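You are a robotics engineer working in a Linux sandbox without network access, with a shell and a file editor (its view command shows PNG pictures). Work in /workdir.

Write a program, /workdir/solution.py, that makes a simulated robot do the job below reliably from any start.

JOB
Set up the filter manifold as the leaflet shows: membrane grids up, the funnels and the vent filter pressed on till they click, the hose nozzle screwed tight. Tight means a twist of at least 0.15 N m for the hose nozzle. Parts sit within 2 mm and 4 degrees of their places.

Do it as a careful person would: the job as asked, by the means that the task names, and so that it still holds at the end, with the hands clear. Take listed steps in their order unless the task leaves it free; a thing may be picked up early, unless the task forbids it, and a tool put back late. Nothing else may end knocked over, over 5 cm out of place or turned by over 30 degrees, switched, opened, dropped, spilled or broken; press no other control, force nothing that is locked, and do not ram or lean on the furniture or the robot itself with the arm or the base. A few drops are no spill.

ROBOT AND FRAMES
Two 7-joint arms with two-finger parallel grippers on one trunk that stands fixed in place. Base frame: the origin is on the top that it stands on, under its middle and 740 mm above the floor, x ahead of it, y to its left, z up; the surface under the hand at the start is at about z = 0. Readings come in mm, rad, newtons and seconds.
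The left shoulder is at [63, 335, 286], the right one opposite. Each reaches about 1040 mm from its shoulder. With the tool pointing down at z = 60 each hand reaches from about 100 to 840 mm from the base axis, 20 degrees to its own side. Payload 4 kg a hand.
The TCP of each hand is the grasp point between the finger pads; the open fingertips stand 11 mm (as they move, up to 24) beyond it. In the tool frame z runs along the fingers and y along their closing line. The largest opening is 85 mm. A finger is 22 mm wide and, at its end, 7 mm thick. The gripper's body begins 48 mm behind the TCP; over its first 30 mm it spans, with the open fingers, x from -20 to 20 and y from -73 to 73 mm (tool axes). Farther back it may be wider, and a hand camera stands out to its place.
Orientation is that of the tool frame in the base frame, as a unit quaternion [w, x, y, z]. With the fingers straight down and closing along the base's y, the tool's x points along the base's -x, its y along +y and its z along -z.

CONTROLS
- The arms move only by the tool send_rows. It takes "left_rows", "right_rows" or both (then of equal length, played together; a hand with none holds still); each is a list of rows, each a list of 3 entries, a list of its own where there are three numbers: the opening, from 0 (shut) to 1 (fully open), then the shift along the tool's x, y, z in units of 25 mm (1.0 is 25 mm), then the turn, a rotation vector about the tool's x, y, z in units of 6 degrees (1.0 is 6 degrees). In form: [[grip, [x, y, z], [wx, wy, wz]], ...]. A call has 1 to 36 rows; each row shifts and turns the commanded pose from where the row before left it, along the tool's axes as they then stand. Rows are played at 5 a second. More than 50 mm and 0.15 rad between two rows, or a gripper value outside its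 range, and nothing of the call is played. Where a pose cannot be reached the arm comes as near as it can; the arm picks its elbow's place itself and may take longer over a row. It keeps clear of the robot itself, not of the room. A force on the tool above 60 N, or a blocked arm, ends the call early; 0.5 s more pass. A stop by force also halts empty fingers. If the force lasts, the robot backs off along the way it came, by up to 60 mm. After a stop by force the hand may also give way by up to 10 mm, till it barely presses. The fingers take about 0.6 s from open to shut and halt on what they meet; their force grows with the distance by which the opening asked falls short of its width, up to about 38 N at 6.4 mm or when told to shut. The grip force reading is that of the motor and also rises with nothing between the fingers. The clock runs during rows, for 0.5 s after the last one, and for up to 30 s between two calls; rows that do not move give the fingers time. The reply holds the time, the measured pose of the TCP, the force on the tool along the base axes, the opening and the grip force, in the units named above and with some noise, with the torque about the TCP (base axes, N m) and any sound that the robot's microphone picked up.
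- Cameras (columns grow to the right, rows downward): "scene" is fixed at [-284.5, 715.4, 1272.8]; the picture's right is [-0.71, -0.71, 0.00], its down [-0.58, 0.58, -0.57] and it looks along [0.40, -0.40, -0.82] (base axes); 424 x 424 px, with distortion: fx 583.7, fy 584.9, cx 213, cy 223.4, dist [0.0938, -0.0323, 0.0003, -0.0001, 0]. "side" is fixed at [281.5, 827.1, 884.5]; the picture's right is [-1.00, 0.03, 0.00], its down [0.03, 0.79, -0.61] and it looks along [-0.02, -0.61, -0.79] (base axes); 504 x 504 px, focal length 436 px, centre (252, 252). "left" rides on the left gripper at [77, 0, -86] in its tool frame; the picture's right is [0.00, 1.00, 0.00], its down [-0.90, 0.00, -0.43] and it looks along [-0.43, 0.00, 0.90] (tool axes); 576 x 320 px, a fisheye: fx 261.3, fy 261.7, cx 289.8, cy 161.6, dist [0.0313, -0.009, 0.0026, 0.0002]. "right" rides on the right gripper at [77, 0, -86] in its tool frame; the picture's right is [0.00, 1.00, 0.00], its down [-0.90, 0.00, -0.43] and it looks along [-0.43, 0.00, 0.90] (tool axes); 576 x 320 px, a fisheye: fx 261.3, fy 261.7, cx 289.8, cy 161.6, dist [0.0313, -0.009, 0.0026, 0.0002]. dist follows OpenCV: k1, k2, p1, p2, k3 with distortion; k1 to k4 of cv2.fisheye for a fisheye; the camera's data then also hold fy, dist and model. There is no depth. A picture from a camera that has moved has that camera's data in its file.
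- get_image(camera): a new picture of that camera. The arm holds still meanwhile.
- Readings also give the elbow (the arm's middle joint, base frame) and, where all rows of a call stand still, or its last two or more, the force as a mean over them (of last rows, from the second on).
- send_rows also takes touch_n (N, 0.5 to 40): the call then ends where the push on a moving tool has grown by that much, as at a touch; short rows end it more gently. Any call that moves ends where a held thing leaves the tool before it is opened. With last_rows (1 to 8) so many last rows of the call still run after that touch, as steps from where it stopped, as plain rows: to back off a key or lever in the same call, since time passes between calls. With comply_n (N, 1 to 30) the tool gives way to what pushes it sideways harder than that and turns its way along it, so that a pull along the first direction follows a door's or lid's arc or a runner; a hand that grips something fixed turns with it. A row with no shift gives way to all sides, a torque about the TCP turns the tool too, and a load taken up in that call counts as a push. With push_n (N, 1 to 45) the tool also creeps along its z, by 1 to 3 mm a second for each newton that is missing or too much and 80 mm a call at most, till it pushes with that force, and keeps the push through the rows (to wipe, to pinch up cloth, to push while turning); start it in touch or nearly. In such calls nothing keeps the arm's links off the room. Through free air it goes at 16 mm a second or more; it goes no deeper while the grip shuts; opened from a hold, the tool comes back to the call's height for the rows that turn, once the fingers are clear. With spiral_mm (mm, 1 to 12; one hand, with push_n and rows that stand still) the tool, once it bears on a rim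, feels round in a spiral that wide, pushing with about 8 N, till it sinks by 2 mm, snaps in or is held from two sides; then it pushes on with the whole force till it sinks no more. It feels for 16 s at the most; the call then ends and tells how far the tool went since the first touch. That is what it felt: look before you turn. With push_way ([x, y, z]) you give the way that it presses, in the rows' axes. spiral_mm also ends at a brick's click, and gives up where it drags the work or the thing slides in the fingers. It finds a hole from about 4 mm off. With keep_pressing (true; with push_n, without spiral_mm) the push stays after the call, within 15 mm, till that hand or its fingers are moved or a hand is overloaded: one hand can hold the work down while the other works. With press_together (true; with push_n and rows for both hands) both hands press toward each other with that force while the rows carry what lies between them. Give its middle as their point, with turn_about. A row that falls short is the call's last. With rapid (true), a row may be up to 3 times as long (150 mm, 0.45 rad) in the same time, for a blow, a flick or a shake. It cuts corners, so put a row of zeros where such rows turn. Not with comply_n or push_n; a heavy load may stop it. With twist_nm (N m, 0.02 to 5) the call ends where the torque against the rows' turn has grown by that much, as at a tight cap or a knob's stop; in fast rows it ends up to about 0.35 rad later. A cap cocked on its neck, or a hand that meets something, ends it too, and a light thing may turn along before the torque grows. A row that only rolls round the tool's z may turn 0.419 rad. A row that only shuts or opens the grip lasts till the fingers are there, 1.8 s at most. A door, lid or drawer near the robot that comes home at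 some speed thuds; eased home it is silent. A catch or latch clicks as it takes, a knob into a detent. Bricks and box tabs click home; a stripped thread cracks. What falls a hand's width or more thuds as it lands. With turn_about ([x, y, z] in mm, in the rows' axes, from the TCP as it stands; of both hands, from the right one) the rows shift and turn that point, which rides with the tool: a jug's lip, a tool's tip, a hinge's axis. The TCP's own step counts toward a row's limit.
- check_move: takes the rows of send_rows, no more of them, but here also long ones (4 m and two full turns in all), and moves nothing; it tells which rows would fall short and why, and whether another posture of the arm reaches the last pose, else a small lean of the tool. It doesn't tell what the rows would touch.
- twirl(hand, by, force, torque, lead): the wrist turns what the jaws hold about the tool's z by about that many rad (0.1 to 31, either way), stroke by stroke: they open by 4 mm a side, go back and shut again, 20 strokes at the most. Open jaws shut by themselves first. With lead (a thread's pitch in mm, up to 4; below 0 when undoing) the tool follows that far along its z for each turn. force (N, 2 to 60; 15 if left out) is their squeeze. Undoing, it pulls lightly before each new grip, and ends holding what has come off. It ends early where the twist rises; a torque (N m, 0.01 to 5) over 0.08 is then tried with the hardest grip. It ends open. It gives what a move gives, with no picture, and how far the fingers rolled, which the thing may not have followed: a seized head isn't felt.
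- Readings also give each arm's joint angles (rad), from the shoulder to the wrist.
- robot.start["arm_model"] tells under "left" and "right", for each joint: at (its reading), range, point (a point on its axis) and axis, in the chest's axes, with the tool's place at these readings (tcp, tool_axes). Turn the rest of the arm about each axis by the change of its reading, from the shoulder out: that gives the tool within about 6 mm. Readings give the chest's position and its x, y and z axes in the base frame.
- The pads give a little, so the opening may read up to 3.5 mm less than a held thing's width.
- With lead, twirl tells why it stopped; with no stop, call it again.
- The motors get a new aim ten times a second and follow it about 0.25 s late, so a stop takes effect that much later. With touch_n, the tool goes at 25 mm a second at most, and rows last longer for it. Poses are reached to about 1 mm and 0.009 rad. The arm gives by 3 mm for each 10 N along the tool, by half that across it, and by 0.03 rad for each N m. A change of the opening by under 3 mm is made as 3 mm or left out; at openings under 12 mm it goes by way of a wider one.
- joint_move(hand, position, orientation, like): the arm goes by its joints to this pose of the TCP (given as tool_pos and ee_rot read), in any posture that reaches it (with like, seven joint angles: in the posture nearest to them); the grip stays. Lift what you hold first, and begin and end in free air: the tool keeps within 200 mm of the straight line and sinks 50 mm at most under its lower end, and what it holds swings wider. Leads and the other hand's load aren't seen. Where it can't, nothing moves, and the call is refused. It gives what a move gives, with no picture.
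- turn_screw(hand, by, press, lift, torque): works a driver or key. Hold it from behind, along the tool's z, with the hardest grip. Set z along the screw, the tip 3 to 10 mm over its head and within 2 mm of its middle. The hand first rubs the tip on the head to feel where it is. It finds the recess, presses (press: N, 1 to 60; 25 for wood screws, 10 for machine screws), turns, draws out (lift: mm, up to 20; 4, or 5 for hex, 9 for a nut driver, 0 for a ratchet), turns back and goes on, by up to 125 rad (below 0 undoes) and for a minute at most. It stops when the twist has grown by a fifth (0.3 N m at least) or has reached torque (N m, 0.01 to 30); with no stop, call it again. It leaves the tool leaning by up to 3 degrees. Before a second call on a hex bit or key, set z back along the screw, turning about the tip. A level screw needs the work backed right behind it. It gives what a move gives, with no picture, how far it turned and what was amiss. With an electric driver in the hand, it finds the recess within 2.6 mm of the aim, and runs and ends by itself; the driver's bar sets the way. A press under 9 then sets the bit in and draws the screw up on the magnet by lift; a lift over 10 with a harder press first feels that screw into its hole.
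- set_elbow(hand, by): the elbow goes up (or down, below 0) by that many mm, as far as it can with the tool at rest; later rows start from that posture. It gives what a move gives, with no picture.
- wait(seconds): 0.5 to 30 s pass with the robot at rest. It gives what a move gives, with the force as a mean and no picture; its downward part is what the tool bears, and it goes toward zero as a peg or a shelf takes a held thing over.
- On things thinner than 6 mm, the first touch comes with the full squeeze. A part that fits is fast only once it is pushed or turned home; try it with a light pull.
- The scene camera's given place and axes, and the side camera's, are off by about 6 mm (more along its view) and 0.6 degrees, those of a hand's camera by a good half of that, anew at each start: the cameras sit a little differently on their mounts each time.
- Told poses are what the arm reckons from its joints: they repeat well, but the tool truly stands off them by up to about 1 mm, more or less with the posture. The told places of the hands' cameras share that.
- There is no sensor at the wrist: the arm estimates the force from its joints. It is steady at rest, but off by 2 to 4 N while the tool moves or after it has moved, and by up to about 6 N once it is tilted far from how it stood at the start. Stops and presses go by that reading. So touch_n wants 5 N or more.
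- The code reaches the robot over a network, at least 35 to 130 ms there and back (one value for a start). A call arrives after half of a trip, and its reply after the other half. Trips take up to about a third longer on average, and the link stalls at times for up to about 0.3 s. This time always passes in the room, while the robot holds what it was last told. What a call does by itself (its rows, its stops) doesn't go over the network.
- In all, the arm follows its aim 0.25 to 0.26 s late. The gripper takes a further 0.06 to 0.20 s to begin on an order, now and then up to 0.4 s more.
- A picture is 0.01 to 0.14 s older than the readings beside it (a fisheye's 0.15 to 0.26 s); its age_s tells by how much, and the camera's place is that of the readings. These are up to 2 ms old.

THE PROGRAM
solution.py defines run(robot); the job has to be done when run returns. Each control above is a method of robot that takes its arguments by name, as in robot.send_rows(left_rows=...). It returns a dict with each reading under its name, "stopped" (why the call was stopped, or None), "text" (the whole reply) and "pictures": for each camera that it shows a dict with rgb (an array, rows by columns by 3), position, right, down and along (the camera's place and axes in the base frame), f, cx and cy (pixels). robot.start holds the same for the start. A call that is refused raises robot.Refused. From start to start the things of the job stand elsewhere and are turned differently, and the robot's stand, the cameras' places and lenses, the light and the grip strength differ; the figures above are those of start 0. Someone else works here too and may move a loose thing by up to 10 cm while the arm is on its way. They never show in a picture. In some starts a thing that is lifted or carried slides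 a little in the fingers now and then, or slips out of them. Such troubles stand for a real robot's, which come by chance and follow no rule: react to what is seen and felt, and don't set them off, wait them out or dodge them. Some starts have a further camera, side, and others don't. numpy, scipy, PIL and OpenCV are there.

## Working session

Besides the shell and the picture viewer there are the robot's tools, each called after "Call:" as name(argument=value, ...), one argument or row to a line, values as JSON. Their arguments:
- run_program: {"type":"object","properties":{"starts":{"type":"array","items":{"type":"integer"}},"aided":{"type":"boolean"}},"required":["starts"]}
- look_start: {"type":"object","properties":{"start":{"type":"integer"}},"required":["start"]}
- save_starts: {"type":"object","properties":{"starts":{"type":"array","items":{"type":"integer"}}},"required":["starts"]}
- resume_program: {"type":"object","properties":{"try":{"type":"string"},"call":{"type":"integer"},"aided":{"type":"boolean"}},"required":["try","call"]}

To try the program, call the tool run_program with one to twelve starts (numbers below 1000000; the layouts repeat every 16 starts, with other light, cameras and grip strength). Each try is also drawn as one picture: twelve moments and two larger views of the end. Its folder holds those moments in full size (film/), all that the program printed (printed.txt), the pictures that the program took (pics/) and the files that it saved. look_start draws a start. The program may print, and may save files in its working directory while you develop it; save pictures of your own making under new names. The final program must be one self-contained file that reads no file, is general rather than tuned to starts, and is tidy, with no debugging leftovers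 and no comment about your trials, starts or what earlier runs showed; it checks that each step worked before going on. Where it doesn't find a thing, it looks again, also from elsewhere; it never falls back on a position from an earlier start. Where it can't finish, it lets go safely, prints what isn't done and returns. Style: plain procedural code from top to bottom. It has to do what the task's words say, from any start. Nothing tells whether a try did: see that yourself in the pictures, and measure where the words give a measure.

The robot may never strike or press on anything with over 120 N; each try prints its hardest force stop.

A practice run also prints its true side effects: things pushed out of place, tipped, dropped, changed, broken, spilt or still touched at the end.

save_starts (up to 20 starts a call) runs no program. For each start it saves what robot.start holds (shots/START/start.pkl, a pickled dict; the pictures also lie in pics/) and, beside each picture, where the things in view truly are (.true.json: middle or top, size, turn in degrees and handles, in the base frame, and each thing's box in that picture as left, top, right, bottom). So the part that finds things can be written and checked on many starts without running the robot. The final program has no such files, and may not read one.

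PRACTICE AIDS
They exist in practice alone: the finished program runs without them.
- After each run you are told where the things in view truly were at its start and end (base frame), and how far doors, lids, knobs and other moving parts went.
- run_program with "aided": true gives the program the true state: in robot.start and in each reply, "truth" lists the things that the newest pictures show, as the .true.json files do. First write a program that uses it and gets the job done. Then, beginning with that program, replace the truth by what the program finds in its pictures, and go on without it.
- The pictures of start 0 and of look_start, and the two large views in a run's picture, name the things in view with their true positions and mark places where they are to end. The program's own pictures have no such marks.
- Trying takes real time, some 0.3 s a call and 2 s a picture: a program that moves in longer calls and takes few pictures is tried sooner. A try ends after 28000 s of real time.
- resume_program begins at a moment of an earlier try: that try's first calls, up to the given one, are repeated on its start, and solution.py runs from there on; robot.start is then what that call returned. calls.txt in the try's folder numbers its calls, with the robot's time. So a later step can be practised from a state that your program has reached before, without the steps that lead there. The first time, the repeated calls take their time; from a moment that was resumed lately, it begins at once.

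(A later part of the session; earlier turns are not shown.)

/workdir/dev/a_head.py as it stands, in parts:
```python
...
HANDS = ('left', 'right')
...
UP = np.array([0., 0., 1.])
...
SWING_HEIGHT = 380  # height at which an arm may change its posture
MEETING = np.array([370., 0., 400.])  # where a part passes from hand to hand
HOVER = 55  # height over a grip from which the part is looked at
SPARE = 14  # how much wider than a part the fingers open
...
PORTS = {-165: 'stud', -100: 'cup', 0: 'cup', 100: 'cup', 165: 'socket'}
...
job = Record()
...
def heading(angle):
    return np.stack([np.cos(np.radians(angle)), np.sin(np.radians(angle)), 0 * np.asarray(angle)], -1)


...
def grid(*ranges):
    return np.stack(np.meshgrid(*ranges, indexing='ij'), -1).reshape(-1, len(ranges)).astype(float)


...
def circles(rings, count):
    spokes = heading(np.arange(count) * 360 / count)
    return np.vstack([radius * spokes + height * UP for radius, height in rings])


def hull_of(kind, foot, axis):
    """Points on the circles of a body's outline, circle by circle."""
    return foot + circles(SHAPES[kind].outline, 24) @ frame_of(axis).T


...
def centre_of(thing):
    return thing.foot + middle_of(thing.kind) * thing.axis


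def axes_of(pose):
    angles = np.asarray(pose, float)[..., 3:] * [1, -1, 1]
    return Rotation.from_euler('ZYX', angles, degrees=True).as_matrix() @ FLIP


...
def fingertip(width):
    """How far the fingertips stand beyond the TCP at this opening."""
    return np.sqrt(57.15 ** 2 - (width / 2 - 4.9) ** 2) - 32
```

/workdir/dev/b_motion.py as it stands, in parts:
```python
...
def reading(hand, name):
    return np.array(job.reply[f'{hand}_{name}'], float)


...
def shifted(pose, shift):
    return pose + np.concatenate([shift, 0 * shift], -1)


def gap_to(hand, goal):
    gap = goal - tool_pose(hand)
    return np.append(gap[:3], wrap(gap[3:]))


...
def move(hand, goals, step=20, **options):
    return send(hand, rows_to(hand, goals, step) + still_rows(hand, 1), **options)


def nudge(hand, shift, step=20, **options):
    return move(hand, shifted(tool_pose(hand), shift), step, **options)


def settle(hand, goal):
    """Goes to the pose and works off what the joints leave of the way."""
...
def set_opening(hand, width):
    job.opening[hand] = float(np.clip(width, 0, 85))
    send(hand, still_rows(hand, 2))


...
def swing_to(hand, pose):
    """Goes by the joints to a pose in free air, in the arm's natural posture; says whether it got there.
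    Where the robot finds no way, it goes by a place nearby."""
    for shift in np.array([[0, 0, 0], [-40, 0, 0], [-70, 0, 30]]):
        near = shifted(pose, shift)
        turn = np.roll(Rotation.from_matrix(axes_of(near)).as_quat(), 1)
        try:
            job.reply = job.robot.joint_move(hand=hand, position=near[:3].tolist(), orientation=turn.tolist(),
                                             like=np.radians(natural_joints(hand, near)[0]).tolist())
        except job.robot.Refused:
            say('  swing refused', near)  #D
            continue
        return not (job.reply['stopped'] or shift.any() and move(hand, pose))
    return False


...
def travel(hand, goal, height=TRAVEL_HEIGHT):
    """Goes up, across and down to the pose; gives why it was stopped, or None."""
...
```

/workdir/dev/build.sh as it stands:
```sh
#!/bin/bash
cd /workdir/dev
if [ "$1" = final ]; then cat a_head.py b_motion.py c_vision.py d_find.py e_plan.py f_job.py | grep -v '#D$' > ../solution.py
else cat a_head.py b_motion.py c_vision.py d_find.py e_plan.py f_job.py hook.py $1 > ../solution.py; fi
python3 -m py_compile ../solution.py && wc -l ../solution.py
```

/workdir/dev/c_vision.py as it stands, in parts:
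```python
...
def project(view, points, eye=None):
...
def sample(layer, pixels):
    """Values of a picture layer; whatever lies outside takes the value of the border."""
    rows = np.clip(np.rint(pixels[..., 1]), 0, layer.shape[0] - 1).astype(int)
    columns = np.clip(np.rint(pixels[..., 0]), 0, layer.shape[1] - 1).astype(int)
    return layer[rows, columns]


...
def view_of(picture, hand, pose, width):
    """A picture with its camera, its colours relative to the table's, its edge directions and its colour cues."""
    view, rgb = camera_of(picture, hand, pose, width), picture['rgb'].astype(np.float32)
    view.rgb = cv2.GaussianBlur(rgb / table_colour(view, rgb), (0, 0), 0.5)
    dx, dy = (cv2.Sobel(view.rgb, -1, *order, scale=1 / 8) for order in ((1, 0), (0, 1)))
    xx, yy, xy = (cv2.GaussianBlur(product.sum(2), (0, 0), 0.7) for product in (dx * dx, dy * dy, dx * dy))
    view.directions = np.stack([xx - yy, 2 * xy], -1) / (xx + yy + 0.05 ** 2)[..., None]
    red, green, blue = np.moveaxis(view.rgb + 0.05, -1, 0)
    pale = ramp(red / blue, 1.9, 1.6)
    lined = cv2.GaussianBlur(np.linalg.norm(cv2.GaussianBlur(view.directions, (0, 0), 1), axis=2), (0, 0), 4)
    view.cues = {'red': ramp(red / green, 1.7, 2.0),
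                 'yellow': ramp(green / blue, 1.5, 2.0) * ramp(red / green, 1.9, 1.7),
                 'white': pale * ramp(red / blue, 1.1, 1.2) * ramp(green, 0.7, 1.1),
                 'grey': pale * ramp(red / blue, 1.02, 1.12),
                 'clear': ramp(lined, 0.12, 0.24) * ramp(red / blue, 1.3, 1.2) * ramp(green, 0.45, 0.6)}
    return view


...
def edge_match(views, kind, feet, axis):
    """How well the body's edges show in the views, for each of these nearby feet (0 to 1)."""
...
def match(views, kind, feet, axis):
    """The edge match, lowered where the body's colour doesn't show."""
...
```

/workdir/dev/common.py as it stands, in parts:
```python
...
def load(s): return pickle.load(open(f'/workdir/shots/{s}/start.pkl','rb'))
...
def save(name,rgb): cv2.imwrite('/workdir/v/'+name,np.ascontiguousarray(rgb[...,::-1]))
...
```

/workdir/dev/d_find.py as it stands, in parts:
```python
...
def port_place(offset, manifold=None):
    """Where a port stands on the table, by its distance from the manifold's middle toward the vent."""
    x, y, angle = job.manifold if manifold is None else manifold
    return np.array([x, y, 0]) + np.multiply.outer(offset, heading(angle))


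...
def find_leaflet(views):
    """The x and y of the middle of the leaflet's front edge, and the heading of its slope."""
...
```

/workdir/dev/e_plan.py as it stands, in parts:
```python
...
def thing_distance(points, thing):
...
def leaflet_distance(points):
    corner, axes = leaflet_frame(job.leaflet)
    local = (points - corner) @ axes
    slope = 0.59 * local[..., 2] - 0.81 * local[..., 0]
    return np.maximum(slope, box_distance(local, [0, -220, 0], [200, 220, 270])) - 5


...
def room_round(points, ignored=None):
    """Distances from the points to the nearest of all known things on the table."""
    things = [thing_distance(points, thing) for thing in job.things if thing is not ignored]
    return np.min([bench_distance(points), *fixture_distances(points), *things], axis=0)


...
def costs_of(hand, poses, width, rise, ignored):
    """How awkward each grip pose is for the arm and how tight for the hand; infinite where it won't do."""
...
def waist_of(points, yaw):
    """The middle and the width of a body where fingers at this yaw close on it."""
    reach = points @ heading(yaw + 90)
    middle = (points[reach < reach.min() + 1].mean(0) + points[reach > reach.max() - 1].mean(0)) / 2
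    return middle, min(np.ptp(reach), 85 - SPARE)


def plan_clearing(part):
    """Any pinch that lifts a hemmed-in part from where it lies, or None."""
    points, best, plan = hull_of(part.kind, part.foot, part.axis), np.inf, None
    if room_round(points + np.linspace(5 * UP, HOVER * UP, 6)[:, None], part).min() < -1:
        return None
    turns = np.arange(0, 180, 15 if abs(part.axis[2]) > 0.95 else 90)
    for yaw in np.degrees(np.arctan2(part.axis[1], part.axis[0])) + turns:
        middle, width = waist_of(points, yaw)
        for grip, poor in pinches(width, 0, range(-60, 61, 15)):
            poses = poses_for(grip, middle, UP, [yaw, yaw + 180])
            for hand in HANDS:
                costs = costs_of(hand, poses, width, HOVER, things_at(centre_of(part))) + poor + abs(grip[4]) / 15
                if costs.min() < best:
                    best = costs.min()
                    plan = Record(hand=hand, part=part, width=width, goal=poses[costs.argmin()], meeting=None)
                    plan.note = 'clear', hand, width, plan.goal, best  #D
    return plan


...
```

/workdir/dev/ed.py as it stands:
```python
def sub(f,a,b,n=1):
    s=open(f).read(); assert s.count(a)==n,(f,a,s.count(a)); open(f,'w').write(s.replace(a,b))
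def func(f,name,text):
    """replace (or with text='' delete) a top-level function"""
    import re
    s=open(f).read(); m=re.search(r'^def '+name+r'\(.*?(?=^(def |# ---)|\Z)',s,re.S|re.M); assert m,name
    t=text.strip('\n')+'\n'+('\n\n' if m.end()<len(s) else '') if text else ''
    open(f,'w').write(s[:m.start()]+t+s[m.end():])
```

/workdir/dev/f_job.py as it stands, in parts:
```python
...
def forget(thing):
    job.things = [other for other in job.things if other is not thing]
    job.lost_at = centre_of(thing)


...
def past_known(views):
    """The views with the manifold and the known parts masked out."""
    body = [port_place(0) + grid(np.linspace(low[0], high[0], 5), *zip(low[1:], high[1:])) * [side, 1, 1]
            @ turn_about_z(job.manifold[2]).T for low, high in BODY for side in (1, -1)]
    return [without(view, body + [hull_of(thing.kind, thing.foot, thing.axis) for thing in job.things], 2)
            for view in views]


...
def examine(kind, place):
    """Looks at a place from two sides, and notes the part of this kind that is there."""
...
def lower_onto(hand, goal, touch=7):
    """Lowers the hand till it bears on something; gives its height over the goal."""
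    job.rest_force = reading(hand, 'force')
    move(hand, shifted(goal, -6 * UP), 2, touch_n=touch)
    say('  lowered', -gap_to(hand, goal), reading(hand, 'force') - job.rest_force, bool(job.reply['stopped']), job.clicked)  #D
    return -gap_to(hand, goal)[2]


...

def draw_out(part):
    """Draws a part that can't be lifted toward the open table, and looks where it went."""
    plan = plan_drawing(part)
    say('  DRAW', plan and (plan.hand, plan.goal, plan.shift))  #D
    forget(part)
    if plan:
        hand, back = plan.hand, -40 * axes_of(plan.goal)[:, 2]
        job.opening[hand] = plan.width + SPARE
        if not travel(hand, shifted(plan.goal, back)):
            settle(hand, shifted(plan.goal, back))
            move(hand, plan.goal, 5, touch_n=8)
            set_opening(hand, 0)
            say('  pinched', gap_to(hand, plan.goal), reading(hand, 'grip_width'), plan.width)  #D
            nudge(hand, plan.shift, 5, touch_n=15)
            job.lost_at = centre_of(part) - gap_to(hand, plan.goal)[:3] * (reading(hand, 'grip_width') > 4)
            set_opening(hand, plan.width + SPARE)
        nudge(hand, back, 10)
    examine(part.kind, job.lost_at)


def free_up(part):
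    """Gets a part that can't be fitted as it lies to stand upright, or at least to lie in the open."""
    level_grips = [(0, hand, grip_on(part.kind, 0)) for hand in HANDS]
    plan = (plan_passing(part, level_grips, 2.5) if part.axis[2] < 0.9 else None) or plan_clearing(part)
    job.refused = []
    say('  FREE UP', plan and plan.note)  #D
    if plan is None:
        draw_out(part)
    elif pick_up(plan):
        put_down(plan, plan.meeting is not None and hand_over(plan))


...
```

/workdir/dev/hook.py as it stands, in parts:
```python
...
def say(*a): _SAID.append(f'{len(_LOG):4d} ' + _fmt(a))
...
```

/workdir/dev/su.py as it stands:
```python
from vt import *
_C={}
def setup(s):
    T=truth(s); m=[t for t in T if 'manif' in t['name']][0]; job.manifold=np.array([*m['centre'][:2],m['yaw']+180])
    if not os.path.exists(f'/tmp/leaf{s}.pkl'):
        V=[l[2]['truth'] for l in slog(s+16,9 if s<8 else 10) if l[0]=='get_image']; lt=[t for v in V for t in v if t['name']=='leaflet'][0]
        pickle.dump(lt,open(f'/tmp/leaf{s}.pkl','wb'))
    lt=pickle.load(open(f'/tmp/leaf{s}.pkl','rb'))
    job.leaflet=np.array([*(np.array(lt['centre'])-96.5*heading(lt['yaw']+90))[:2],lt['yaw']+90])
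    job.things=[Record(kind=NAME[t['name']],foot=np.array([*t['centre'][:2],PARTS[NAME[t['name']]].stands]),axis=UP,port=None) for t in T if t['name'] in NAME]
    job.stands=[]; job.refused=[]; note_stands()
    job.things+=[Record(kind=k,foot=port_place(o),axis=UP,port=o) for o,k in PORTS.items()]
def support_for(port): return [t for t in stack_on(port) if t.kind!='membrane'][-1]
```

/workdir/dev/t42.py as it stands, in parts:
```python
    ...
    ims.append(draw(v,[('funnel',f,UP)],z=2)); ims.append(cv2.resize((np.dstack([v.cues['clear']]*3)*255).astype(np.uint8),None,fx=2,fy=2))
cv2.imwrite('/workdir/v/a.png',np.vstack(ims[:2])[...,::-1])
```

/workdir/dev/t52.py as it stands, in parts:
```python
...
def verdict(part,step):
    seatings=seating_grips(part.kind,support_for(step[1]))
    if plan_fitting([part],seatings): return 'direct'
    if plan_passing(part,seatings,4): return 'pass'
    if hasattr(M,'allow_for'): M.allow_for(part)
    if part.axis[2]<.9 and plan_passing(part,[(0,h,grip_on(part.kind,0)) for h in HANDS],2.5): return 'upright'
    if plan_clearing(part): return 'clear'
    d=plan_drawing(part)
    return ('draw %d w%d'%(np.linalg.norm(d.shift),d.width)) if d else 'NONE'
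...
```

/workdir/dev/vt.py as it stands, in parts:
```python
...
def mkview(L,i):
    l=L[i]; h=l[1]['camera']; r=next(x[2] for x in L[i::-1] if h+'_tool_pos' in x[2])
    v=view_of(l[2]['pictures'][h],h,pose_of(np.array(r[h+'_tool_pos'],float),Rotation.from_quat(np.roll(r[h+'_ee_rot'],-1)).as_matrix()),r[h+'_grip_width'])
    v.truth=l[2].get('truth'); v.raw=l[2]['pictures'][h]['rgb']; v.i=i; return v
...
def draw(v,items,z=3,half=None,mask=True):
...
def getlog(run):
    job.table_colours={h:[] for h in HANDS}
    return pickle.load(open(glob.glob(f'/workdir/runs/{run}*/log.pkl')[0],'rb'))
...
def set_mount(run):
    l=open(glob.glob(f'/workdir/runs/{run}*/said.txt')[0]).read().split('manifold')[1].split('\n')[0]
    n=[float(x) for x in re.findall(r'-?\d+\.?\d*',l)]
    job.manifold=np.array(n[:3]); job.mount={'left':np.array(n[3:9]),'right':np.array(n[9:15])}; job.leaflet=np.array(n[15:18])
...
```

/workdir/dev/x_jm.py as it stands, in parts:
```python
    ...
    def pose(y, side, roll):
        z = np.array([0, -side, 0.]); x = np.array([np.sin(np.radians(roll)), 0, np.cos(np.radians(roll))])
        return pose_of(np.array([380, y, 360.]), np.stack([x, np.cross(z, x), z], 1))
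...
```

```bash
cd /workdir/dev && export OMP_NUM_THREADS=1 OPENBLAS_NUM_THREADS=1 && cat > /tmp/e1.py <<'E'
from ed import *
func('e_plan.py','plan_drawing','''def drawing_holds(part):
    """Ways to get at a part with the fingertips' corners: pinches, and shut fingers on the top of a part that
    stands flat. Gives the width between the fingers, the poses, and how poor each is."""
    points, flat = hull_of(part.kind, part.foot, part.axis), abs(part.axis[2]) > 0.95
    lean, short, high = grid([-45, -30, -15, 0, 15, 30, 45, 56, 66], [-0.1, 0.1, 0.2, 0.3], [0, 1]).T
    for turn in range(0, 360, 15):
        yaw = np.degrees(np.arctan2(part.axis[1], part.axis[0])) + turn
        middle, width = waist_of(points, yaw)
        spots = middle * [1, 1, 0] - np.outer((short + 0.05 * high) * width * np.sign(lean), heading(yaw))
        levels = np.arange(0, 50, 0.5)
        tops = (levels * (thing_distance(spots[:, None] + np.outer(levels, UP), part) < 0.5)).max(1)
        holds = [(width, np.where(high, middle[2] - 8, points[:, 2].min() + 1.5), 6 * (turn % 90 > 0 and not flat))]
        for width, heights, poor in holds + flat * [(0, tops + 1, 12)]:
            poses = np.column_stack([spots + np.outer(heights, UP), yaw + 0 * lean, lean, 0 * lean])
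            axes = axes_of(poses)
            poses = shifted(poses, 11 * np.sign(lean)[:, None] * axes[..., 0] - fingertip(width) * axes[..., 2])
            yield width, poses, poor + 150 * short ** 2 * (width > 0) + np.abs(lean) / 30


def plan_drawing(part):
    """The hold that draws a hemmed-in part farthest into the open, or None."""
    shifts = np.arange(10, 91, 10)[:, None] * heading(np.arange(0, 360, 20))[:, None]
    blocked, best, plan = blocked_by(part, shifts + UP), np.inf, None
    gains = room_round(centre_of(part) + shifts[:, :, None] + np.outer([0, 40, 90], UP), part).clip(-20, 70).sum(-1) / 4
    for width, poses, poor in drawing_holds(part):
        for hand in HANDS:
            first = costs_of(hand, poses, width, 0, [part]) + poor
            starts = poses[first.argsort()[:6]]
            for way in zip(shifts, blocked, gains):
                costs = np.sort(first)[:6]
                for shift, stop, gain in zip(*way):
                    if stop or costs.min() - gains.max() > best or np.isinf(costs.min()):
                        break
                    costs = np.maximum(costs, costs_of(hand, shifted(starts, shift), width, 0, [part]))
                    if costs.min() - gain < best:
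                        best = costs.min() - gain
                        plan = Record(hand=hand, width=width, goal=starts[costs.argmin()], shift=shift)
    return plan
''')
sub('e_plan.py','''def plan_clearing(part):''','''def blocked_by(part, shifts):
    """Whether these shifts would take the part into something, or further in than it seems to be."""
    points = hull_of(part.kind, part.foot, part.axis)
    return room_round(points + shifts[..., None, :], part).min(-1) < min(room_round(points, part).min(), 0) - 1


def plan_clearing(part):''')
sub('e_plan.py',"    if room_round(points + np.linspace(5 * UP, HOVER * UP, 6)[:, None], part).min() < -1:","    if blocked_by(part, np.linspace(5 * UP, HOVER * UP, 6)).any():")
func('f_job.py','draw_out','''def draw_out(part):
    """Draws a part that can't be lifted toward the open table, and looks where it went."""
    plan = plan_drawing(part)
    say('  DRAW', plan and (plan.hand, plan.goal, plan.shift, plan.width))  #D
    forget(part)
    if plan:
        hand, back = plan.hand, -40 * axes_of(plan.goal)[:, 2]
        job.opening[hand] = opening = plan.width and plan.width + SPARE
        if not travel(hand, shifted(plan.goal, back)):
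            settle(hand, shifted(plan.goal, back))
            move(hand, plan.goal, 5, touch_n=8)
            if opening:
                set_opening(hand, 0)
            else:
                lower_onto(hand, plan.goal)
                nudge(hand, -2 * UP)
            say('  pinched', gap_to(hand, plan.goal), reading(hand, 'grip_width'), reading(hand, 'force'))  #D
            nudge(hand, plan.shift - 2 * UP * (not opening), 5, touch_n=15)
            say('  drawn', gap_to(hand, plan.goal), reading(hand, 'force'), job.reply['stopped'])  #D
            if not opening or reading(hand, 'grip_width') > 4:
                job.lost_at = centre_of(part) - gap_to(hand, plan.goal)[:3]
            set_opening(hand, opening)
        nudge(hand, back, 10)
    examine(part.kind, job.lost_at)
''')
sub('f_job.py','''    level_grips = [(0, hand''','''    job.leaflet[0] -= min(leaflet_distance(hull_of(part.kind, part.foot, part.axis)).min(), 0) / 0.81  # it ends at the part
    level_grips = [(0, hand''')
E
PYTHONPATH=. python3 /tmp/e1.py; sed -i "s/    if hasattr(M,'allow_for'): M.allow_for(part)/    job.leaflet[0] -= min(leaflet_distance(hull_of(part.kind, part.foot, part.axis)).min(), 0) \/ 0.81/" t52.py
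(timeout 560 python3 t52.py "[6,13,16,26,29,36,53,56,73,79,96,87,89]" > /tmp/mc0.txt 2>&1 & timeout 560 python3 t52.py "[104,105,121,126,134,138,145,178,100,136]" > /tmp/mc1.txt 2>&1; wait); cat /tmp/mc0.txt /tmp/mc1.txt
```

```text
Traceback (most recent call last):
  File "/workdir/dev/t52.py", line 41, in <module>
    s,part,step,hit=c; t=time.time(); v=verdict(part,step); C[v.split()[0]]+=1
                                        ~~~~~~~^^^^^^^^^^^
  File "/workdir/dev/t52.py", line 34, in verdict
    d=plan_drawing(part)
  File "e_plan", line 297, in plan_drawing
  File "e_plan", line 285, in drawing_holds
TypeError: can't multiply sequence by non-int of type 'numpy.bool'
Traceback (most recent call last):
  File "/workdir/dev/t52.py", line 41, in <module>
    s,part,step,hit=c; t=time.time(); v=verdict(part,step); C[v.split()[0]]+=1
                                        ~~~~~~~^^^^^^^^^^^
  File "/workdir/dev/t52.py", line 34, in verdict
    d=plan_drawing(part)
  File "e_plan", line 297, in plan_drawing
  File "e_plan", line 285, in drawing_holds
TypeError: can't multiply sequence by non-int of type 'numpy.bool'
```

```bash
cd /workdir/dev && export OMP_NUM_THREADS=1 OPENBLAS_NUM_THREADS=1 && cat > /tmp/e1.py <<'E'
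from ed import *
sub('e_plan.py','''        holds = [(width, np.where(high, middle[2] - 8, points[:, 2].min() + 1.5), 6 * (turn % 90 > 0 and not flat))]
        for width, heights, poor in holds + flat * [(0, tops + 1, 12)]:
''','''        pinch = width, np.where(high, middle[2] - 8, points[:, 2].min() + 1.5), 6 * (turn % 90 > 0 and not flat)
        for width, heights, poor in (pinch, (0, tops + 1, 12)) if flat else (pinch,):
''')
E
PYTHONPATH=. python3 /tmp/e1.py
(timeout 560 python3 t52.py "[6,13,16,26,29,36,53,56,73,79,96,87,89]" > /tmp/mc0.txt 2>&1 & timeout 560 python3 t52.py "[104,105,121,126,134,138,145,178,100,136]" > /tmp/mc1.txt 2>&1; wait); cat /tmp/mc0.txt /tmp/mc1.txt
```

```text
6 7 filter base [268. 368.  24.] tilt 58 bench 1 [159. -34.] NONE 3
13 14 membrane [270. 145.   3.] tilt 0 bench 27 [ 46. -20.] draw 70 w40 8
16 8 filter base [268. 278.   7.] tilt 180 bench 1 [167. -41.] draw 40 w0 19
26 13 bung [265. 332.  15.] tilt 180 bench 3 [120.   4.] NONE 5
29 14 hose nozzle [314. -67.  13.] tilt 109 bench 10 [-168.  -53.] draw 59 w30 9
36 6 bung [203. 249.  16.] tilt 68 bench 1 [145.  25.] NONE 3
53 12 hose nozzle [ 212. -373.   14.] tilt 90 bench 1 [-173.   28.] NONE 2
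56 5 bung [230. 333.  16.] tilt 68 bench 1 [173. -20.] NONE 3
73 13 bung [275. 345.  15.] tilt 180 bench 3 [134.  -5.] NONE 4
79 1 membrane [168.  10.   3.] tilt 180 bench 30 [99. 43.] draw 79 w0 15
96 13 bung [249. 318.  17.] tilt 90 bench 4 [104.  19.] NONE 2
87 9 filter base [221. -42.   7.] tilt 180 bench 1 [ 96. -20.] draw 70 w47 10
89 13 membrane [287.  38.   3.] tilt 0 bench 1 [-171.  -43.] draw 70 w0 12
Counter({'NONE': 7, 'draw': 6})
104 11 filter base [256. 161.   7.] tilt 180 bench 1 [164. -20.] draw 90 w0 10
105 4 membrane [221.  76.   3.] tilt 0 bench 27 [67. -3.] NONE 7
121 4 membrane [165. -12.   3.] tilt 180 bench 27 [-31.  35.] draw 79 w0 14
126 4 hose nozzle [ 180. -157.   14.] tilt 90 bench 1 [-169.  -10.] NONE 3
134 12 funnel [ 145. -352.   28.] tilt 89 column 1 [-148.   94.] NONE 3
138 10 membrane [ 265. -156.    3.] tilt 0 bench 9 [-163.  -43.] draw 90 w0 13
145 8 membrane [239.  94.   3.] tilt 180 bench 27 [-15.  -2.] NONE 9
178 8 bung [231.  73.  15.] tilt 180 bench 3 [-35.   6.] NONE 8
100 12 filter base [ 252. -221.    7.] tilt 180 bench 1 [-23. -20.] draw 70 w47 7
136 15 vent filter [120. 364.  17.] tilt 47 column 1 [262.  59.] draw 59 w39 4
Counter({'draw': 5, 'NONE': 5})
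```

```bash
cd /workdir/dev && cat > mkreplay.sh <<'E'
#!/bin/bash
# usage: mkreplay.sh RUN CALL [experiment files]: a build that replays the log of RUN up to CALL, then goes on with the robot
cd /workdir/dev
cat > x_replay.py <<F

_run_live = run
def run(robot):
    old = _pickle.load(open('/workdir/runs/$1/log.pkl', 'rb'))[:$2 + 1]
    fake = _types.SimpleNamespace(start=old.pop(0)[2], Refused=robot.Refused)
    def make(name):
        def call(**k):
            if not old: return getattr(robot, name)(**k)
            if old[0][0] != name and name == 'joint_move': raise robot.Refused('replayed')
            n, _, r, _ = old.pop(0)
            assert n == name, (n, name, len(old))
            return r
        return call
    for n in ('send_rows', 'get_image', 'check_move', 'twirl', 'joint_move', 'set_elbow', 'wait'): setattr(fake, n, make(n))
    _run_live(fake)
F
./build.sh "${@:3} x_replay.py"
E
chmod +x mkreplay.sh; sed -i 's/hook.py \$1 >/hook.py $1 >/' build.sh; cat > x_nofunnel.py <<'E'

_steps_left = steps_left
def steps_left(): return [s for s in _steps_left() if s[0] != 'funnel']
E
./mkreplay.sh 043_start63 439 x_drop.py x_nofunnel.py; sed -n 437,441p ../runs/043_start63/calls.txt
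```

```text
1796 ../solution.py
437 830.2 s send_rows
438 832.2 s send_rows
439 832.3 s get_image
440 841.6 s send_rows
441 843.6 s send_rows
```

Call:
resume_program(
  try="043_start63",
  call=439,
  aided=true,
)

```text
start 63: the program crashed; ended at 832 s after 0 calls; force stops 0; side effects: none; picture: runs/044_start63/film.png
truly, at the start (base frame, mm): steel manifold middle [207.0, 110.0, 51.0], turned -84.0 degrees; rubber bung middle [260.0, 361.0, 15.0], turned -78.0 degrees; rubber bung middle [284.0, 458.0, 15.0], turned -67.0 degrees; rubber bung middle [282.0, 538.0, 15.0], turned -53.0 degrees; filter base middle [373.0, 476.0, 28.0], turned -92.0 degrees; filter base middle [370.0, 411.0, 28.0], turned -92.0 degrees; filter base middle [367.0, 346.0, 28.0], turned -92.0 degrees; membrane disc middle [464.0, -184.0, 25.0], turned -125.0 degrees; membrane disc middle [427.0, -237.0, 25.0], turned -125.0 degrees; membrane disc middle [390.0, -290.0, 25.0], turned -125.0 degrees; filter funnel middle [271.0, -160.0, 34.0], turned -87.0 degrees; filter funnel middle [160.0, -204.0, 34.0], turned -56.0 degrees; filter funnel middle [205.0, -335.0, 34.0], turned -65.0 degrees; vent filter middle [130.0, 499.0, 28.0], turned -79.0 degrees; hose nozzle middle [397.0, -31.0, 21.0], turned -85.0 degrees; leaflet middle [552.0, 169.0, 133.0], turned -85.0 degrees
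truly, at the end (base frame, mm): steel manifold middle [207.0, 110.0, 51.0], turned -84.0 degrees; rubber bung middle [196.0, 210.0, 101.0], turned -156.0 degrees; rubber bung middle [206.0, 110.0, 101.0], turned -99.0 degrees; rubber bung middle [217.0, 11.0, 101.0], turned -2.0 degrees; filter base middle [197.0, 210.0, 111.0], turned 148.0 degrees; filter base middle [218.0, 11.0, 111.0], turned 53.0 degrees; filter base middle [206.0, 111.0, 111.0], turned 132.0 degrees; membrane disc middle [206.0, 111.0, 134.0], turned -125.0 degrees; membrane disc middle [256.0, -54.0, 3.0], turned -96.0 degrees; membrane disc middle [218.0, 11.0, 134.0], turned -125.0 degrees; filter funnel middle [271.0, -160.0, 34.0], turned -87.0 degrees; filter funnel middle [160.0, -204.0, 34.0], turned -56.0 degrees; filter funnel middle [205.0, -335.0, 34.0], turned -65.0 degrees; vent filter middle [188.0, 274.0, 86.0], turned -88.0 degrees; hose nozzle middle [225.0, -53.0, 94.0], turned -135.0 degrees; vent block middle [130.0, 499.0, 9.0], turned -79.0 degrees
calls 1 pics 0 cpu 0
Traceback (most recent call last):
  File "solution.py", line 1762, in run
    _run(_wrap(robot))
    ~~~~^^^^^^^^^^^^^^
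  File "solution.py", line 1794, in _run
    _D.rng = np.random.default_rng(int(robot.start['pictures']['left']['rgb'].sum()) % 100000)
                                       ~~~~~~~~~~~~~~~~~~~~~~~^^^^^^^^
KeyError: 'left'
```

```bash
cd /workdir/dev && sed -i 's/hook.py \$1 >/hook.py $* >/' build.sh && ./mkreplay.sh 043_start63 439 x_drop.py x_nofunnel.py; tail -5 ../solution.py
```

```text
1814 ../solution.py
            assert n == name, (n, name, len(old))
            return r
        return call
    for n in ('send_rows', 'get_image', 'check_move', 'twirl', 'joint_move', 'set_elbow', 'wait'): setattr(fake, n, make(n))
    _run_live(fake)
```

Call:
resume_program(
  try="043_start63",
  call=439,
  aided=true,
)

```text
start 63: the program ran to its end; ended at 1005 s after 69 calls; force stops 0; side effects: none; picture: runs/045_start63/film.png
truly, at the start (base frame, mm): steel manifold middle [207.0, 110.0, 51.0], turned -84.0 degrees; rubber bung middle [260.0, 361.0, 15.0], turned -78.0 degrees; rubber bung middle [284.0, 458.0, 15.0], turned -67.0 degrees; rubber bung middle [282.0, 538.0, 15.0], turned -53.0 degrees; filter base middle [373.0, 476.0, 28.0], turned -92.0 degrees; filter base middle [370.0, 411.0, 28.0], turned -92.0 degrees; filter base middle [367.0, 346.0, 28.0], turned -92.0 degrees; membrane disc middle [464.0, -184.0, 25.0], turned -125.0 degrees; membrane disc middle [427.0, -237.0, 25.0], turned -125.0 degrees; membrane disc middle [390.0, -290.0, 25.0], turned -125.0 degrees; filter funnel middle [271.0, -160.0, 34.0], turned -87.0 degrees; filter funnel middle [160.0, -204.0, 34.0], turned -56.0 degrees; filter funnel middle [205.0, -335.0, 34.0], turned -65.0 degrees; vent filter middle [130.0, 499.0, 28.0],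 turned -79.0 degrees; hose nozzle middle [397.0, -31.0, 21.0], turned -85.0 degrees; leaflet middle [552.0, 169.0, 133.0], turned -85.0 degrees
truly, at the end (base frame, mm): steel manifold middle [207.0, 110.0, 51.0], turned -84.0 degrees; rubber bung middle [196.0, 210.0, 101.0], turned -156.0 degrees; rubber bung middle [206.0, 110.0, 101.0], turned -99.0 degrees; rubber bung middle [217.0, 11.0, 101.0], turned -2.0 degrees; filter base middle [197.0, 210.0, 111.0], turned 148.0 degrees; filter base middle [218.0, 11.0, 111.0], turned 53.0 degrees; filter base middle [206.0, 111.0, 111.0], turned 132.0 degrees; membrane disc middle [206.0, 111.0, 134.0], turned -125.0 degrees; membrane disc middle [197.0, 210.0, 134.0], turned -172.0 degrees; membrane disc middle [218.0, 11.0, 134.0], turned -125.0 degrees; filter funnel middle [271.0, -160.0, 34.0], turned -87.0 degrees; filter funnel middle [160.0, -204.0, 34.0], turned -56.0 degrees; filter funnel middle [205.0, -335.0, 34.0], turned -65.0 degrees; vent filter middle [188.0, 274.0, 86.0], turned -88.0 degrees; hose nozzle middle [225.0, -53.0, 94.0], turned -135.0 degrees; vent block middle [130.0, 499.0, 9.0], turned -79.0 degrees
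calls 507 pics 81 cpu 69
```

```bash
cd /workdir/runs; awk '$1>=440' 045_start63/said.txt | cut -c1-200 | head -50
```

```text
 440   seat [-0.68 -0.08 -1.0] 0.74 0.83 err [0.30 -0.20 -1.0] tilt 1 0
 440   grid 38.5
 440 membrane 100 None t 832.2
 440   FREE UP None
 440   DRAW left [270.1 -44.2 34.6 30.0 -30.0 0.00] [90.0 0.00 0.00] 0
 452   lowered [1.2 -0.01 -2.9 0.55 0.14 0.23] [-1.7 -1.00 -0.30] True False
 453   pinched [-1.0 0.01 3.0 -0.56 -0.03 -0.26] 0.00 [-2.1 1.6 3.2]
 454   drawn [-92.3 -0.49 4.2 -0.56 -0.03 -0.26] [-2.0 2.4 3.5] None
 462   examine membrane [347.7 -52.2 -1.2] [341.7 -52.9 -0.84] [-0.01 0.03 1.00] 0.91 err [-0.30 1.2 -0.80] tilt 2 180
 462   grid 2.8
 462 membrane 100 pass left 180.0 0.00 [341.7 -52.8 24.6 -0.00 -0.00 -0.00] 2.4 t 908.6
 465   sight membrane [342.1 -52.8 5.9] [0.43 0.05 -0.05] 0.89 err [0.10 1.2 -0.10] tilt 180 180
 465   grid 2.7
 469   shut 39.6 40.6 [0.70 0.60 -0.80]
 471   REFUSED joint_move it found no way there; nothing moved [43 24 -19 64 8 94 -60]
 471   swing refused [370.0 21.1 400.0 -0.00 30.0 -90.0]
 471   REFUSED joint_move it found no way there; nothing moved [43 24 -19 64 8 94 -60]
 471   swing refused [330.0 21.1 400.0 -0.00 30.0 -90.0]
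 478   hold [0.07 -0.30 -0.23] [0.42 0.06 -0.00] 0.76 0.76 39.6 err [0.60 0.70 -0.40] tilt 89 90
 486   taken 39.6 [-1.6 -1.0 2.3] 39.6
 490   carry 100
 493   hold [0.69 0.24 0.11] [-0.34 0.02 0.00] 0.88 0.84 39.6 err [1.2 -0.00 0.10] tilt 0 1
 493   support filter base [0.82 -1.0 -0.01] 0.90
 501   lowered [-0.51 0.20 -0.00 0.12 -0.33 0.17] [-0.60 -0.50 1.3] True False
 504   seat [-0.06 -0.15 -0.49] 0.45 0.81 err [0.90 -0.30 -0.50] tilt 0 0
 504   grid 21.8
```

```bash
cd /workdir/dev && export OMP_NUM_THREADS=1 OPENBLAS_NUM_THREADS=1 && sed -i 's/MEETING = np.array(\[370., 0., 400.\])/MEETING = np.array([340., 0., 420.])/' a_head.py && cat > x_nozzle.py <<'E'

_steps_left = steps_left
def steps_left(): return [s for s in _steps_left() if s[0] == 'hose nozzle']
E
./mkreplay.sh 043_start66 92 x_drop.py x_nozzle.py; (timeout 900 python3 t52.py "range(0,100)" > /tmp/mc0.txt 2>&1 &) 
```

```text
1814 ../solution.py
```

Call:
resume_program(
  try="043_start66",
  call=92,
  aided=true,
)

```text
start 66: the program ran to its end; ended at 368 s after 71 calls; force stops 0; side effects: none; picture: runs/046_start66/film.png
truly, at the start (base frame, mm): steel manifold middle [250.0, 106.0, 51.0], turned -89.0 degrees; rubber bung middle [111.0, 261.0, 15.0], turned -89.0 degrees; rubber bung middle [145.0, 436.0, 15.0], turned -121.0 degrees; rubber bung middle [301.0, 411.0, 15.0], turned -121.0 degrees; filter base middle [371.0, 516.0, 28.0], turned -75.0 degrees; filter base middle [388.0, 454.0, 28.0], turned -75.0 degrees; filter base middle [405.0, 391.0, 28.0], turned -75.0 degrees; membrane disc middle [398.0, -186.0, 25.0], turned -79.0 degrees; membrane disc middle [410.0, -250.0, 25.0], turned -79.0 degrees; membrane disc middle [423.0, -314.0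, 25.0], turned -79.0 degrees; filter funnel middle [146.0, -62.0, 34.0], turned -77.0 degrees; filter funnel middle [115.0, -149.0, 34.0], turned -71.0 degrees; filter funnel middle [213.0, -229.0, 34.0], turned -59.0 degrees; vent filter middle [266.0, 566.0, 28.0], turned -66.0 degrees; hose nozzle middle [397.0, -83.0, 21.0], turned -106.0 degrees; leaflet middle [572.0, 112.0, 133.0], turned -81.0 degrees
truly, at the end (base frame, mm): steel manifold middle [250.0, 106.0, 51.0], turned -89.0 degrees; rubber bung middle [111.0, 261.0, 15.0], turned -89.0 degrees; rubber bung middle [145.0, 436.0, 15.0], turned -121.0 degrees; rubber bung middle [301.0, 411.0, 15.0], turned -121.0 degrees; filter base middle [371.0, 516.0, 28.0], turned -75.0 degrees; filter base middle [388.0, 454.0, 28.0], turned -75.0 degrees; filter base middle [405.0, 391.0, 28.0], turned -75.0 degrees; membrane disc middle [398.0, -186.0, 25.0], turned -79.0 degrees; membrane disc middle [410.0, -250.0, 25.0], turned -79.0 degrees; membrane disc middle [423.0, -314.0, 25.0], turned -79.0 degrees; filter funnel middle [146.0, -62.0, 34.0], turned -77.0 degrees; filter funnel middle [115.0, -149.0, 34.0], turned -71.0 degrees; filter funnel middle [213.0, -229.0, 34.0], turned -59.0 degrees; vent filter middle [266.0, 566.0, 28.0], turned -66.0 degrees; hose nozzle middle [252.0, -59.0, 94.0], turned -57.0 degrees; vent block middle [266.0, 566.0, 9.0], turned -66.0 degrees
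calls 163 pics 27 cpu 30
```

```bash
cd /workdir/runs; awk '$1>=93' 046_start66/said.txt | cut -c1-200 | head -50
```

```text
  93   examine hose nozzle [468.0 32.0 12.8] [478.9 20.7 17.8] [-0.65 0.70 -0.30] 0.60 err [-1.8 1.3 -0.50] tilt 107 107
  93 hose nozzle -165 None t 195.1
  93   FREE UP pass left 255.0 0.00 [462.9 28.2 38.7 -43.2 3.0 14.3] 12.8
  96   sight hose nozzle [479.4 20.6 18.1] [0.55 -0.10 -0.02] 0.67 err [-0.90 1.5 -0.20] tilt 107 107
 101   shut 26.2 34.4 [-1.1 0.60 1.8]
 109   hold [-0.55 -0.40 3.5] [-1.1 0.04 -5.0] 0.50 0.72 25.9 err [-1.7 -1.9 0.30] tilt 62 61
 113   taken 28.0 [-0.10 0.20 1.3] 25.9
 116   REFUSED joint_move it found no way there; nothing moved [-1 -20 -22 130 -79 37 -128]
 116   swing refused [290.0 -100.0 380.0 49.7 0.00 0.00]
 118   PUT DOWN [350.0 0.00 0.00] True 0.00
 124   lowered [0.38 0.73 1.9 -0.19 -0.07 0.46] [-1.7 -2.2 0.30] True False
 132   examine hose nozzle [350.0 0.00 20.0] [349.8 1.8 0.31] [-0.00 -0.00 1.00] 0.78 err [-0.30 -0.30 0.30] tilt 0 0
 132 hose nozzle -165 direct left 0.00 [349.8 1.7 26.4 0.00 0.00 -0.00] 0.00 t 305.5
 138   sight hose nozzle [348.5 2.5 -0.05] [-1.2 0.84 -0.05] 0.80 err [-1.5 0.50 -0.10] tilt 0 0
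 146   shut 27.6 34.7 [1.6 -0.60 -0.30]
 147   carry 125
 151   hold [1.3 1.1 0.36] [0.20 0.26 -0.00] 0.52 0.82 27.6 err [-1.8 1.0 -0.80] tilt 0 0
 151   support stud [0.16 0.09 -0.00] 0.91
 159   lowered [0.10 0.14 0.19 0.11 0.10 0.17] [0.90 0.00 1.4] True False
```

```bash
cd /workdir/dev && export OMP_NUM_THREADS=1 OPENBLAS_NUM_THREADS=1 && cat > /tmp/e1.py <<'E'
from ed import *
sub('b_motion.py',"np.array([[0, 0, 0], [-40, 0, 0], [-70, 0, 30]])","np.array([[0, 0, 0], [-35, 0, 0], [-60, 0, 30], [-15, 0, 40], [30, 0, 15], [-20, 0, -25]])")
E
PYTHONPATH=. python3 /tmp/e1.py; sleep 200; tail -1 /tmp/mc0.txt
```

```text
Counter({'pass': 46, 'direct': 21, 'draw': 14, 'clear': 9, 'NONE': 7, 'upright': 3})
```

```bash
cd /workdir/dev && export OMP_NUM_THREADS=1 OPENBLAS_NUM_THREADS=1 && cat > t53.py <<'E'
from vt import *
from PIL import Image
run='043_start63'; L=getlog(run); set_mount(run)
job.things=[Record(kind=k,foot=port_place(o),axis=UP,port=o) for o,k in PORTS.items()]
rows=[]
for a,b in ((392,398),(440,446),(457,464),(648,654)):
    V=past_known([mkview(L,i) for i in range(a,b) if L[i][0]=='get_image'][-2:]); f=np.array([256,-53.5,0.])
    print([round(match([v],'membrane',f+grid([-1,0,1],[-1,0,1],[0]),UP).max(),2) for v in V],[round(edge_match([v],'membrane',f+grid([-1,0,1],[-1,0,1],[0]),UP).max(),2) for v in V],[v.pose.round() for v in V])
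    rows.append(np.vstack([draw(v,[('membrane',f,UP)],z=3,half=150) for v in V]))
Image.fromarray(np.hstack(rows)).save('/workdir/v/a.png')
E
python3 t53.py
```

```text
[np.float64(0.84), np.float64(0.88)] [np.float64(0.84), np.float64(0.88)] [array([286., -54.,  88.,  -0., -20.,  -0.]), array([229., -11., 143., -60.,  20.,  -1.])]
[np.float64(0.75), np.float64(0.4)] [np.float64(0.75), np.float64(0.79)] [array([286., -53.,  88.,  -0., -20.,   0.]), array([256., -53., 153.,  90.,  -0.,  -0.])]
[np.float64(0.66), np.float64(0.86)] [np.float64(0.75), np.float64(0.87)] [array([289., -54.,  88.,  -0., -20.,  -0.]), array([ 303.,  -29.,  144., -150.,   20.,   -0.])]
[np.float64(0.75), np.float64(0.54)] [np.float64(0.75), np.float64(0.79)] [array([286., -54.,  87.,   0., -20.,  -0.]), array([256., -54., 153.,  90.,  -0.,  -0.])]
```

View /workdir/v/a.png

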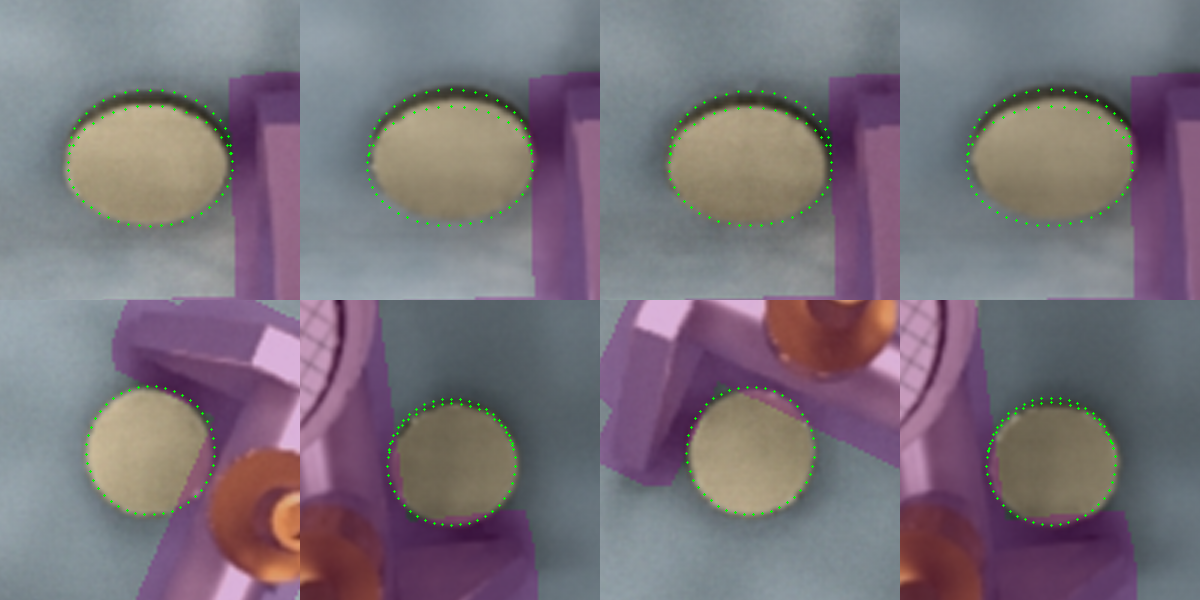

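```bash
cd /workdir/dev && export OMP_NUM_THREADS=1 OPENBLAS_NUM_THREADS=1 && cat >> t53.py <<'E'
for a,b in ((392,398),(440,446),(457,464),(648,654)):
    for v in [mkview(L,i) for i in range(a,b) if L[i][0]=='get_image'][-2:]:
        c=np.median(sample(v.rgb,project(v,f+circles([(10,6)],12))),0)+.05; t=np.median(sample(v.rgb,project(v,f+[45,20,0]+circles([(8,0)],12))),0)+.05
        p=np.median(sample(v.rgb,project(v,port_place(np.linspace(-150,-130,8))+62*UP)),0)+.05; l=np.median(sample(v.rgb,project(v,port_place(-200)+70*UP+circles([(4,0)],8))),0)+.05
        print(c,round(c[0]/c[2],2),'table',t,'pipe',p,round(p[0]/p[2],2),'leg',l,round(l[0]/l[2],2))
E
python3 t53.py | tail -8; cat t23.py
```

```text
[1.27 1.08 0.86] 1.48 table [1.07 1.08 1.08] pipe [0.99 1.   1.  ] 0.98 leg [1.73 1.59 1.49] 1.16
[1.3  1.12 0.89] 1.47 table [1.05 1.07 1.07] pipe [1.85 1.67 1.55] 1.19 leg [1.9  1.76 1.69] 1.12
[1.39 1.17 0.92] 1.51 table [1.18 1.18 1.17] pipe [1.09 1.09 1.09] 1.0 leg [1.72 1.6  1.54] 1.12
[1.07 0.89 0.7 ] 1.53 table [0.84 0.84 0.84] pipe [1.82 1.59 1.41] 1.29 leg [1.46 1.27 1.15] 1.27
[1.16 1.   0.79] 1.47 table [0.96 0.96 0.96] pipe [0.87 0.88 0.88] 0.99 leg [1.54 1.41 1.32] 1.17
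[1.19 1.02 0.8 ] 1.49 table [1.   1.01 1.02] pipe [1.91 1.74 1.63] 1.17 leg [1.91 1.76 1.68] 1.14
[1.27 1.07 0.84] 1.51 table [1.09 1.09 1.09] pipe [0.92 0.93 0.93] 1.0 leg [1.45 1.39 1.36] 1.07
[1.08 0.9  0.7 ] 1.53 table [0.84 0.84 0.84] pipe [1.89 1.66 1.49] 1.27 leg [1.49 1.31 1.18] 1.26
from vt import *
rng=np.random.default_rng(0); P=rng.uniform(-80,80,(5,6))*[1,1,1,2,1,2]; print(np.abs(pose_of(P[:,:3],axes_of(P))-P).max(), pose_of(P[0,:3],axes_of(P[0]))-P[0])
out=[]
M.say=lambda *a: out.append(a)
for run in sys.argv[1:]:
  for d in sorted(glob.glob(f'/workdir/runs/{run}*')):
    run=d.split('/')[-1]; L=getlog(run); set_mount(run)
    V=[]
    for i,l in enumerate(L):
        if l[0]=='get_image':
            V.append(i)
            if len(V)==6: break
    V=[mkview(L,i) for i in V]
    job.things=[Record(kind=kind, foot=port_place(port), axis=UP, port=port) for port, kind in PORTS.items()]
    out.clear()
    for kind in ('bung', 'hose nozzle', 'vent filter', 'membrane', 'filter base', 'funnel'): note_parts(V,kind)
    T=truth(int(run.split('start')[1])%16)
    s=[]
    for k in PARTS:
        e=[min(np.linalg.norm(np.array(t['centre'][:2])-p.foot[:2]) for t in T if NAME.get(t['name'])==k) for p in loose(k)]
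        s.append(f"{k[:3]} n{len(e)} s{min([p.score for p in loose(k)],default=0):.2f} e{max(e,default=0):.0f}")
    print(run,' | '.join(s))
```

```bash
cd /workdir/dev && export OMP_NUM_THREADS=1 OPENBLAS_NUM_THREADS=1 && sed -i "s/ramp(red \/ blue, 1.1, 1.2) \* ramp(green, 0.7, 1.1)/ramp(red \/ blue, 1.1, 1.2) * ramp(red, 0.7, 1.1)/" c_vision.py && grep -n "'white'" c_vision.py && cat > /tmp/e1.py <<'E'
from ed import *
sub('t23.py',"    print(run,' | '.join(s))","    print(run,' | '.join(s), job.leaflet, find_leaflet(V))")
E
PYTHONPATH=. python3 /tmp/e1.py; (python3 t23.py 024 > /tmp/a.txt & python3 t23.py 043 > /tmp/b.txt; wait); cat /tmp/a.txt /tmp/b.txt; python3 t53.py | head -4 | cut -c1-80
```

```text
82:                 'white': pale * ramp(red / blue, 1.1, 1.2) * ramp(red, 0.7, 1.1),
2.842170943040401e-14 [ 0.  0.  0. -0.  0.  0.]
024_start53 hos n1 s0.54 e1 | ven n1 s0.49 e2 | bun n3 s0.66 e2 | fil n3 s0.71 e2 | mem n3 s0.96 e1 | fun n3 s0.57 e2 [410. 144.   0.] [410. 144.  -3.]
024_start57 hos n1 s0.59 e0 | ven n1 s0.70 e2 | bun n3 s0.71 e2 | fil n3 s0.71 e3 | mem n3 s0.95 e2 | fun n3 s0.50 e2 [ 386. -256.   -6.] [ 386. -256.   -6.]
024_start58 hos n1 s0.55 e2 | ven n1 s0.66 e1 | bun n3 s0.83 e1 | fil n3 s0.65 e1 | mem n3 s0.96 e2 | fun n3 s0.56 e3 [458. -48.   9.] [458. -48.   9.]
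024_start59 hos n1 s0.54 e1 | ven n1 s0.63 e1 | bun n3 s0.79 e2 | fil n3 s0.70 e1 | mem n3 s0.97 e2 | fun n3 s0.54 e2 [ 466. -128.   15.] [ 466. -128.   15.]
2.842170943040401e-14 [ 0.  0.  0. -0.  0.  0.]
043_start62 hos n1 s0.51 e1 | ven n1 s0.64 e1 | bun n3 s0.78 e2 | fil n3 s0.65 e2 | mem n3 s0.97 e1 | fun n3 s0.56 e1 [474.  48. -15.] [474.  48. -15.]
043_start63 hos n1 s0.52 e1 | ven n1 s0.54 e1 | bun n3 s0.79 e2 | fil n3 s0.69 e2 | mem n3 s0.96 e2 | fun n3 s0.53 e2 [450. 160.   6.] [450. 160.   6.]
043_start65 hos n1 s0.50 e1 | ven n1 s0.72 e1 | bun n3 s0.73 e2 | fil n3 s0.68 e1 | mem n3 s0.96 e2 | fun n3 s0.46 e2 [482. -48.   9.] [482. -48.   9.]
043_start66 hos n1 s0.54 e1 | ven n1 s0.63 e2 | bun n3 s0.79 e3 | fil n3 s0.67 e3 | mem n3 s0.95 e1 | fun n3 s0.45 e2 [474. 112.   6.] [474. 112.   6.]
[np.float64(0.84), np.float64(0.88)] [np.float64(0.84), np.float64(0.88)] [array
[np.float64(0.75), np.float64(0.79)] [np.float64(0.75), np.float64(0.79)] [array
[np.float64(0.75), np.float64(0.87)] [np.float64(0.75), np.float64(0.87)] [array
[np.float64(0.75), np.float64(0.79)] [np.float64(0.75), np.float64(0.79)] [array
```

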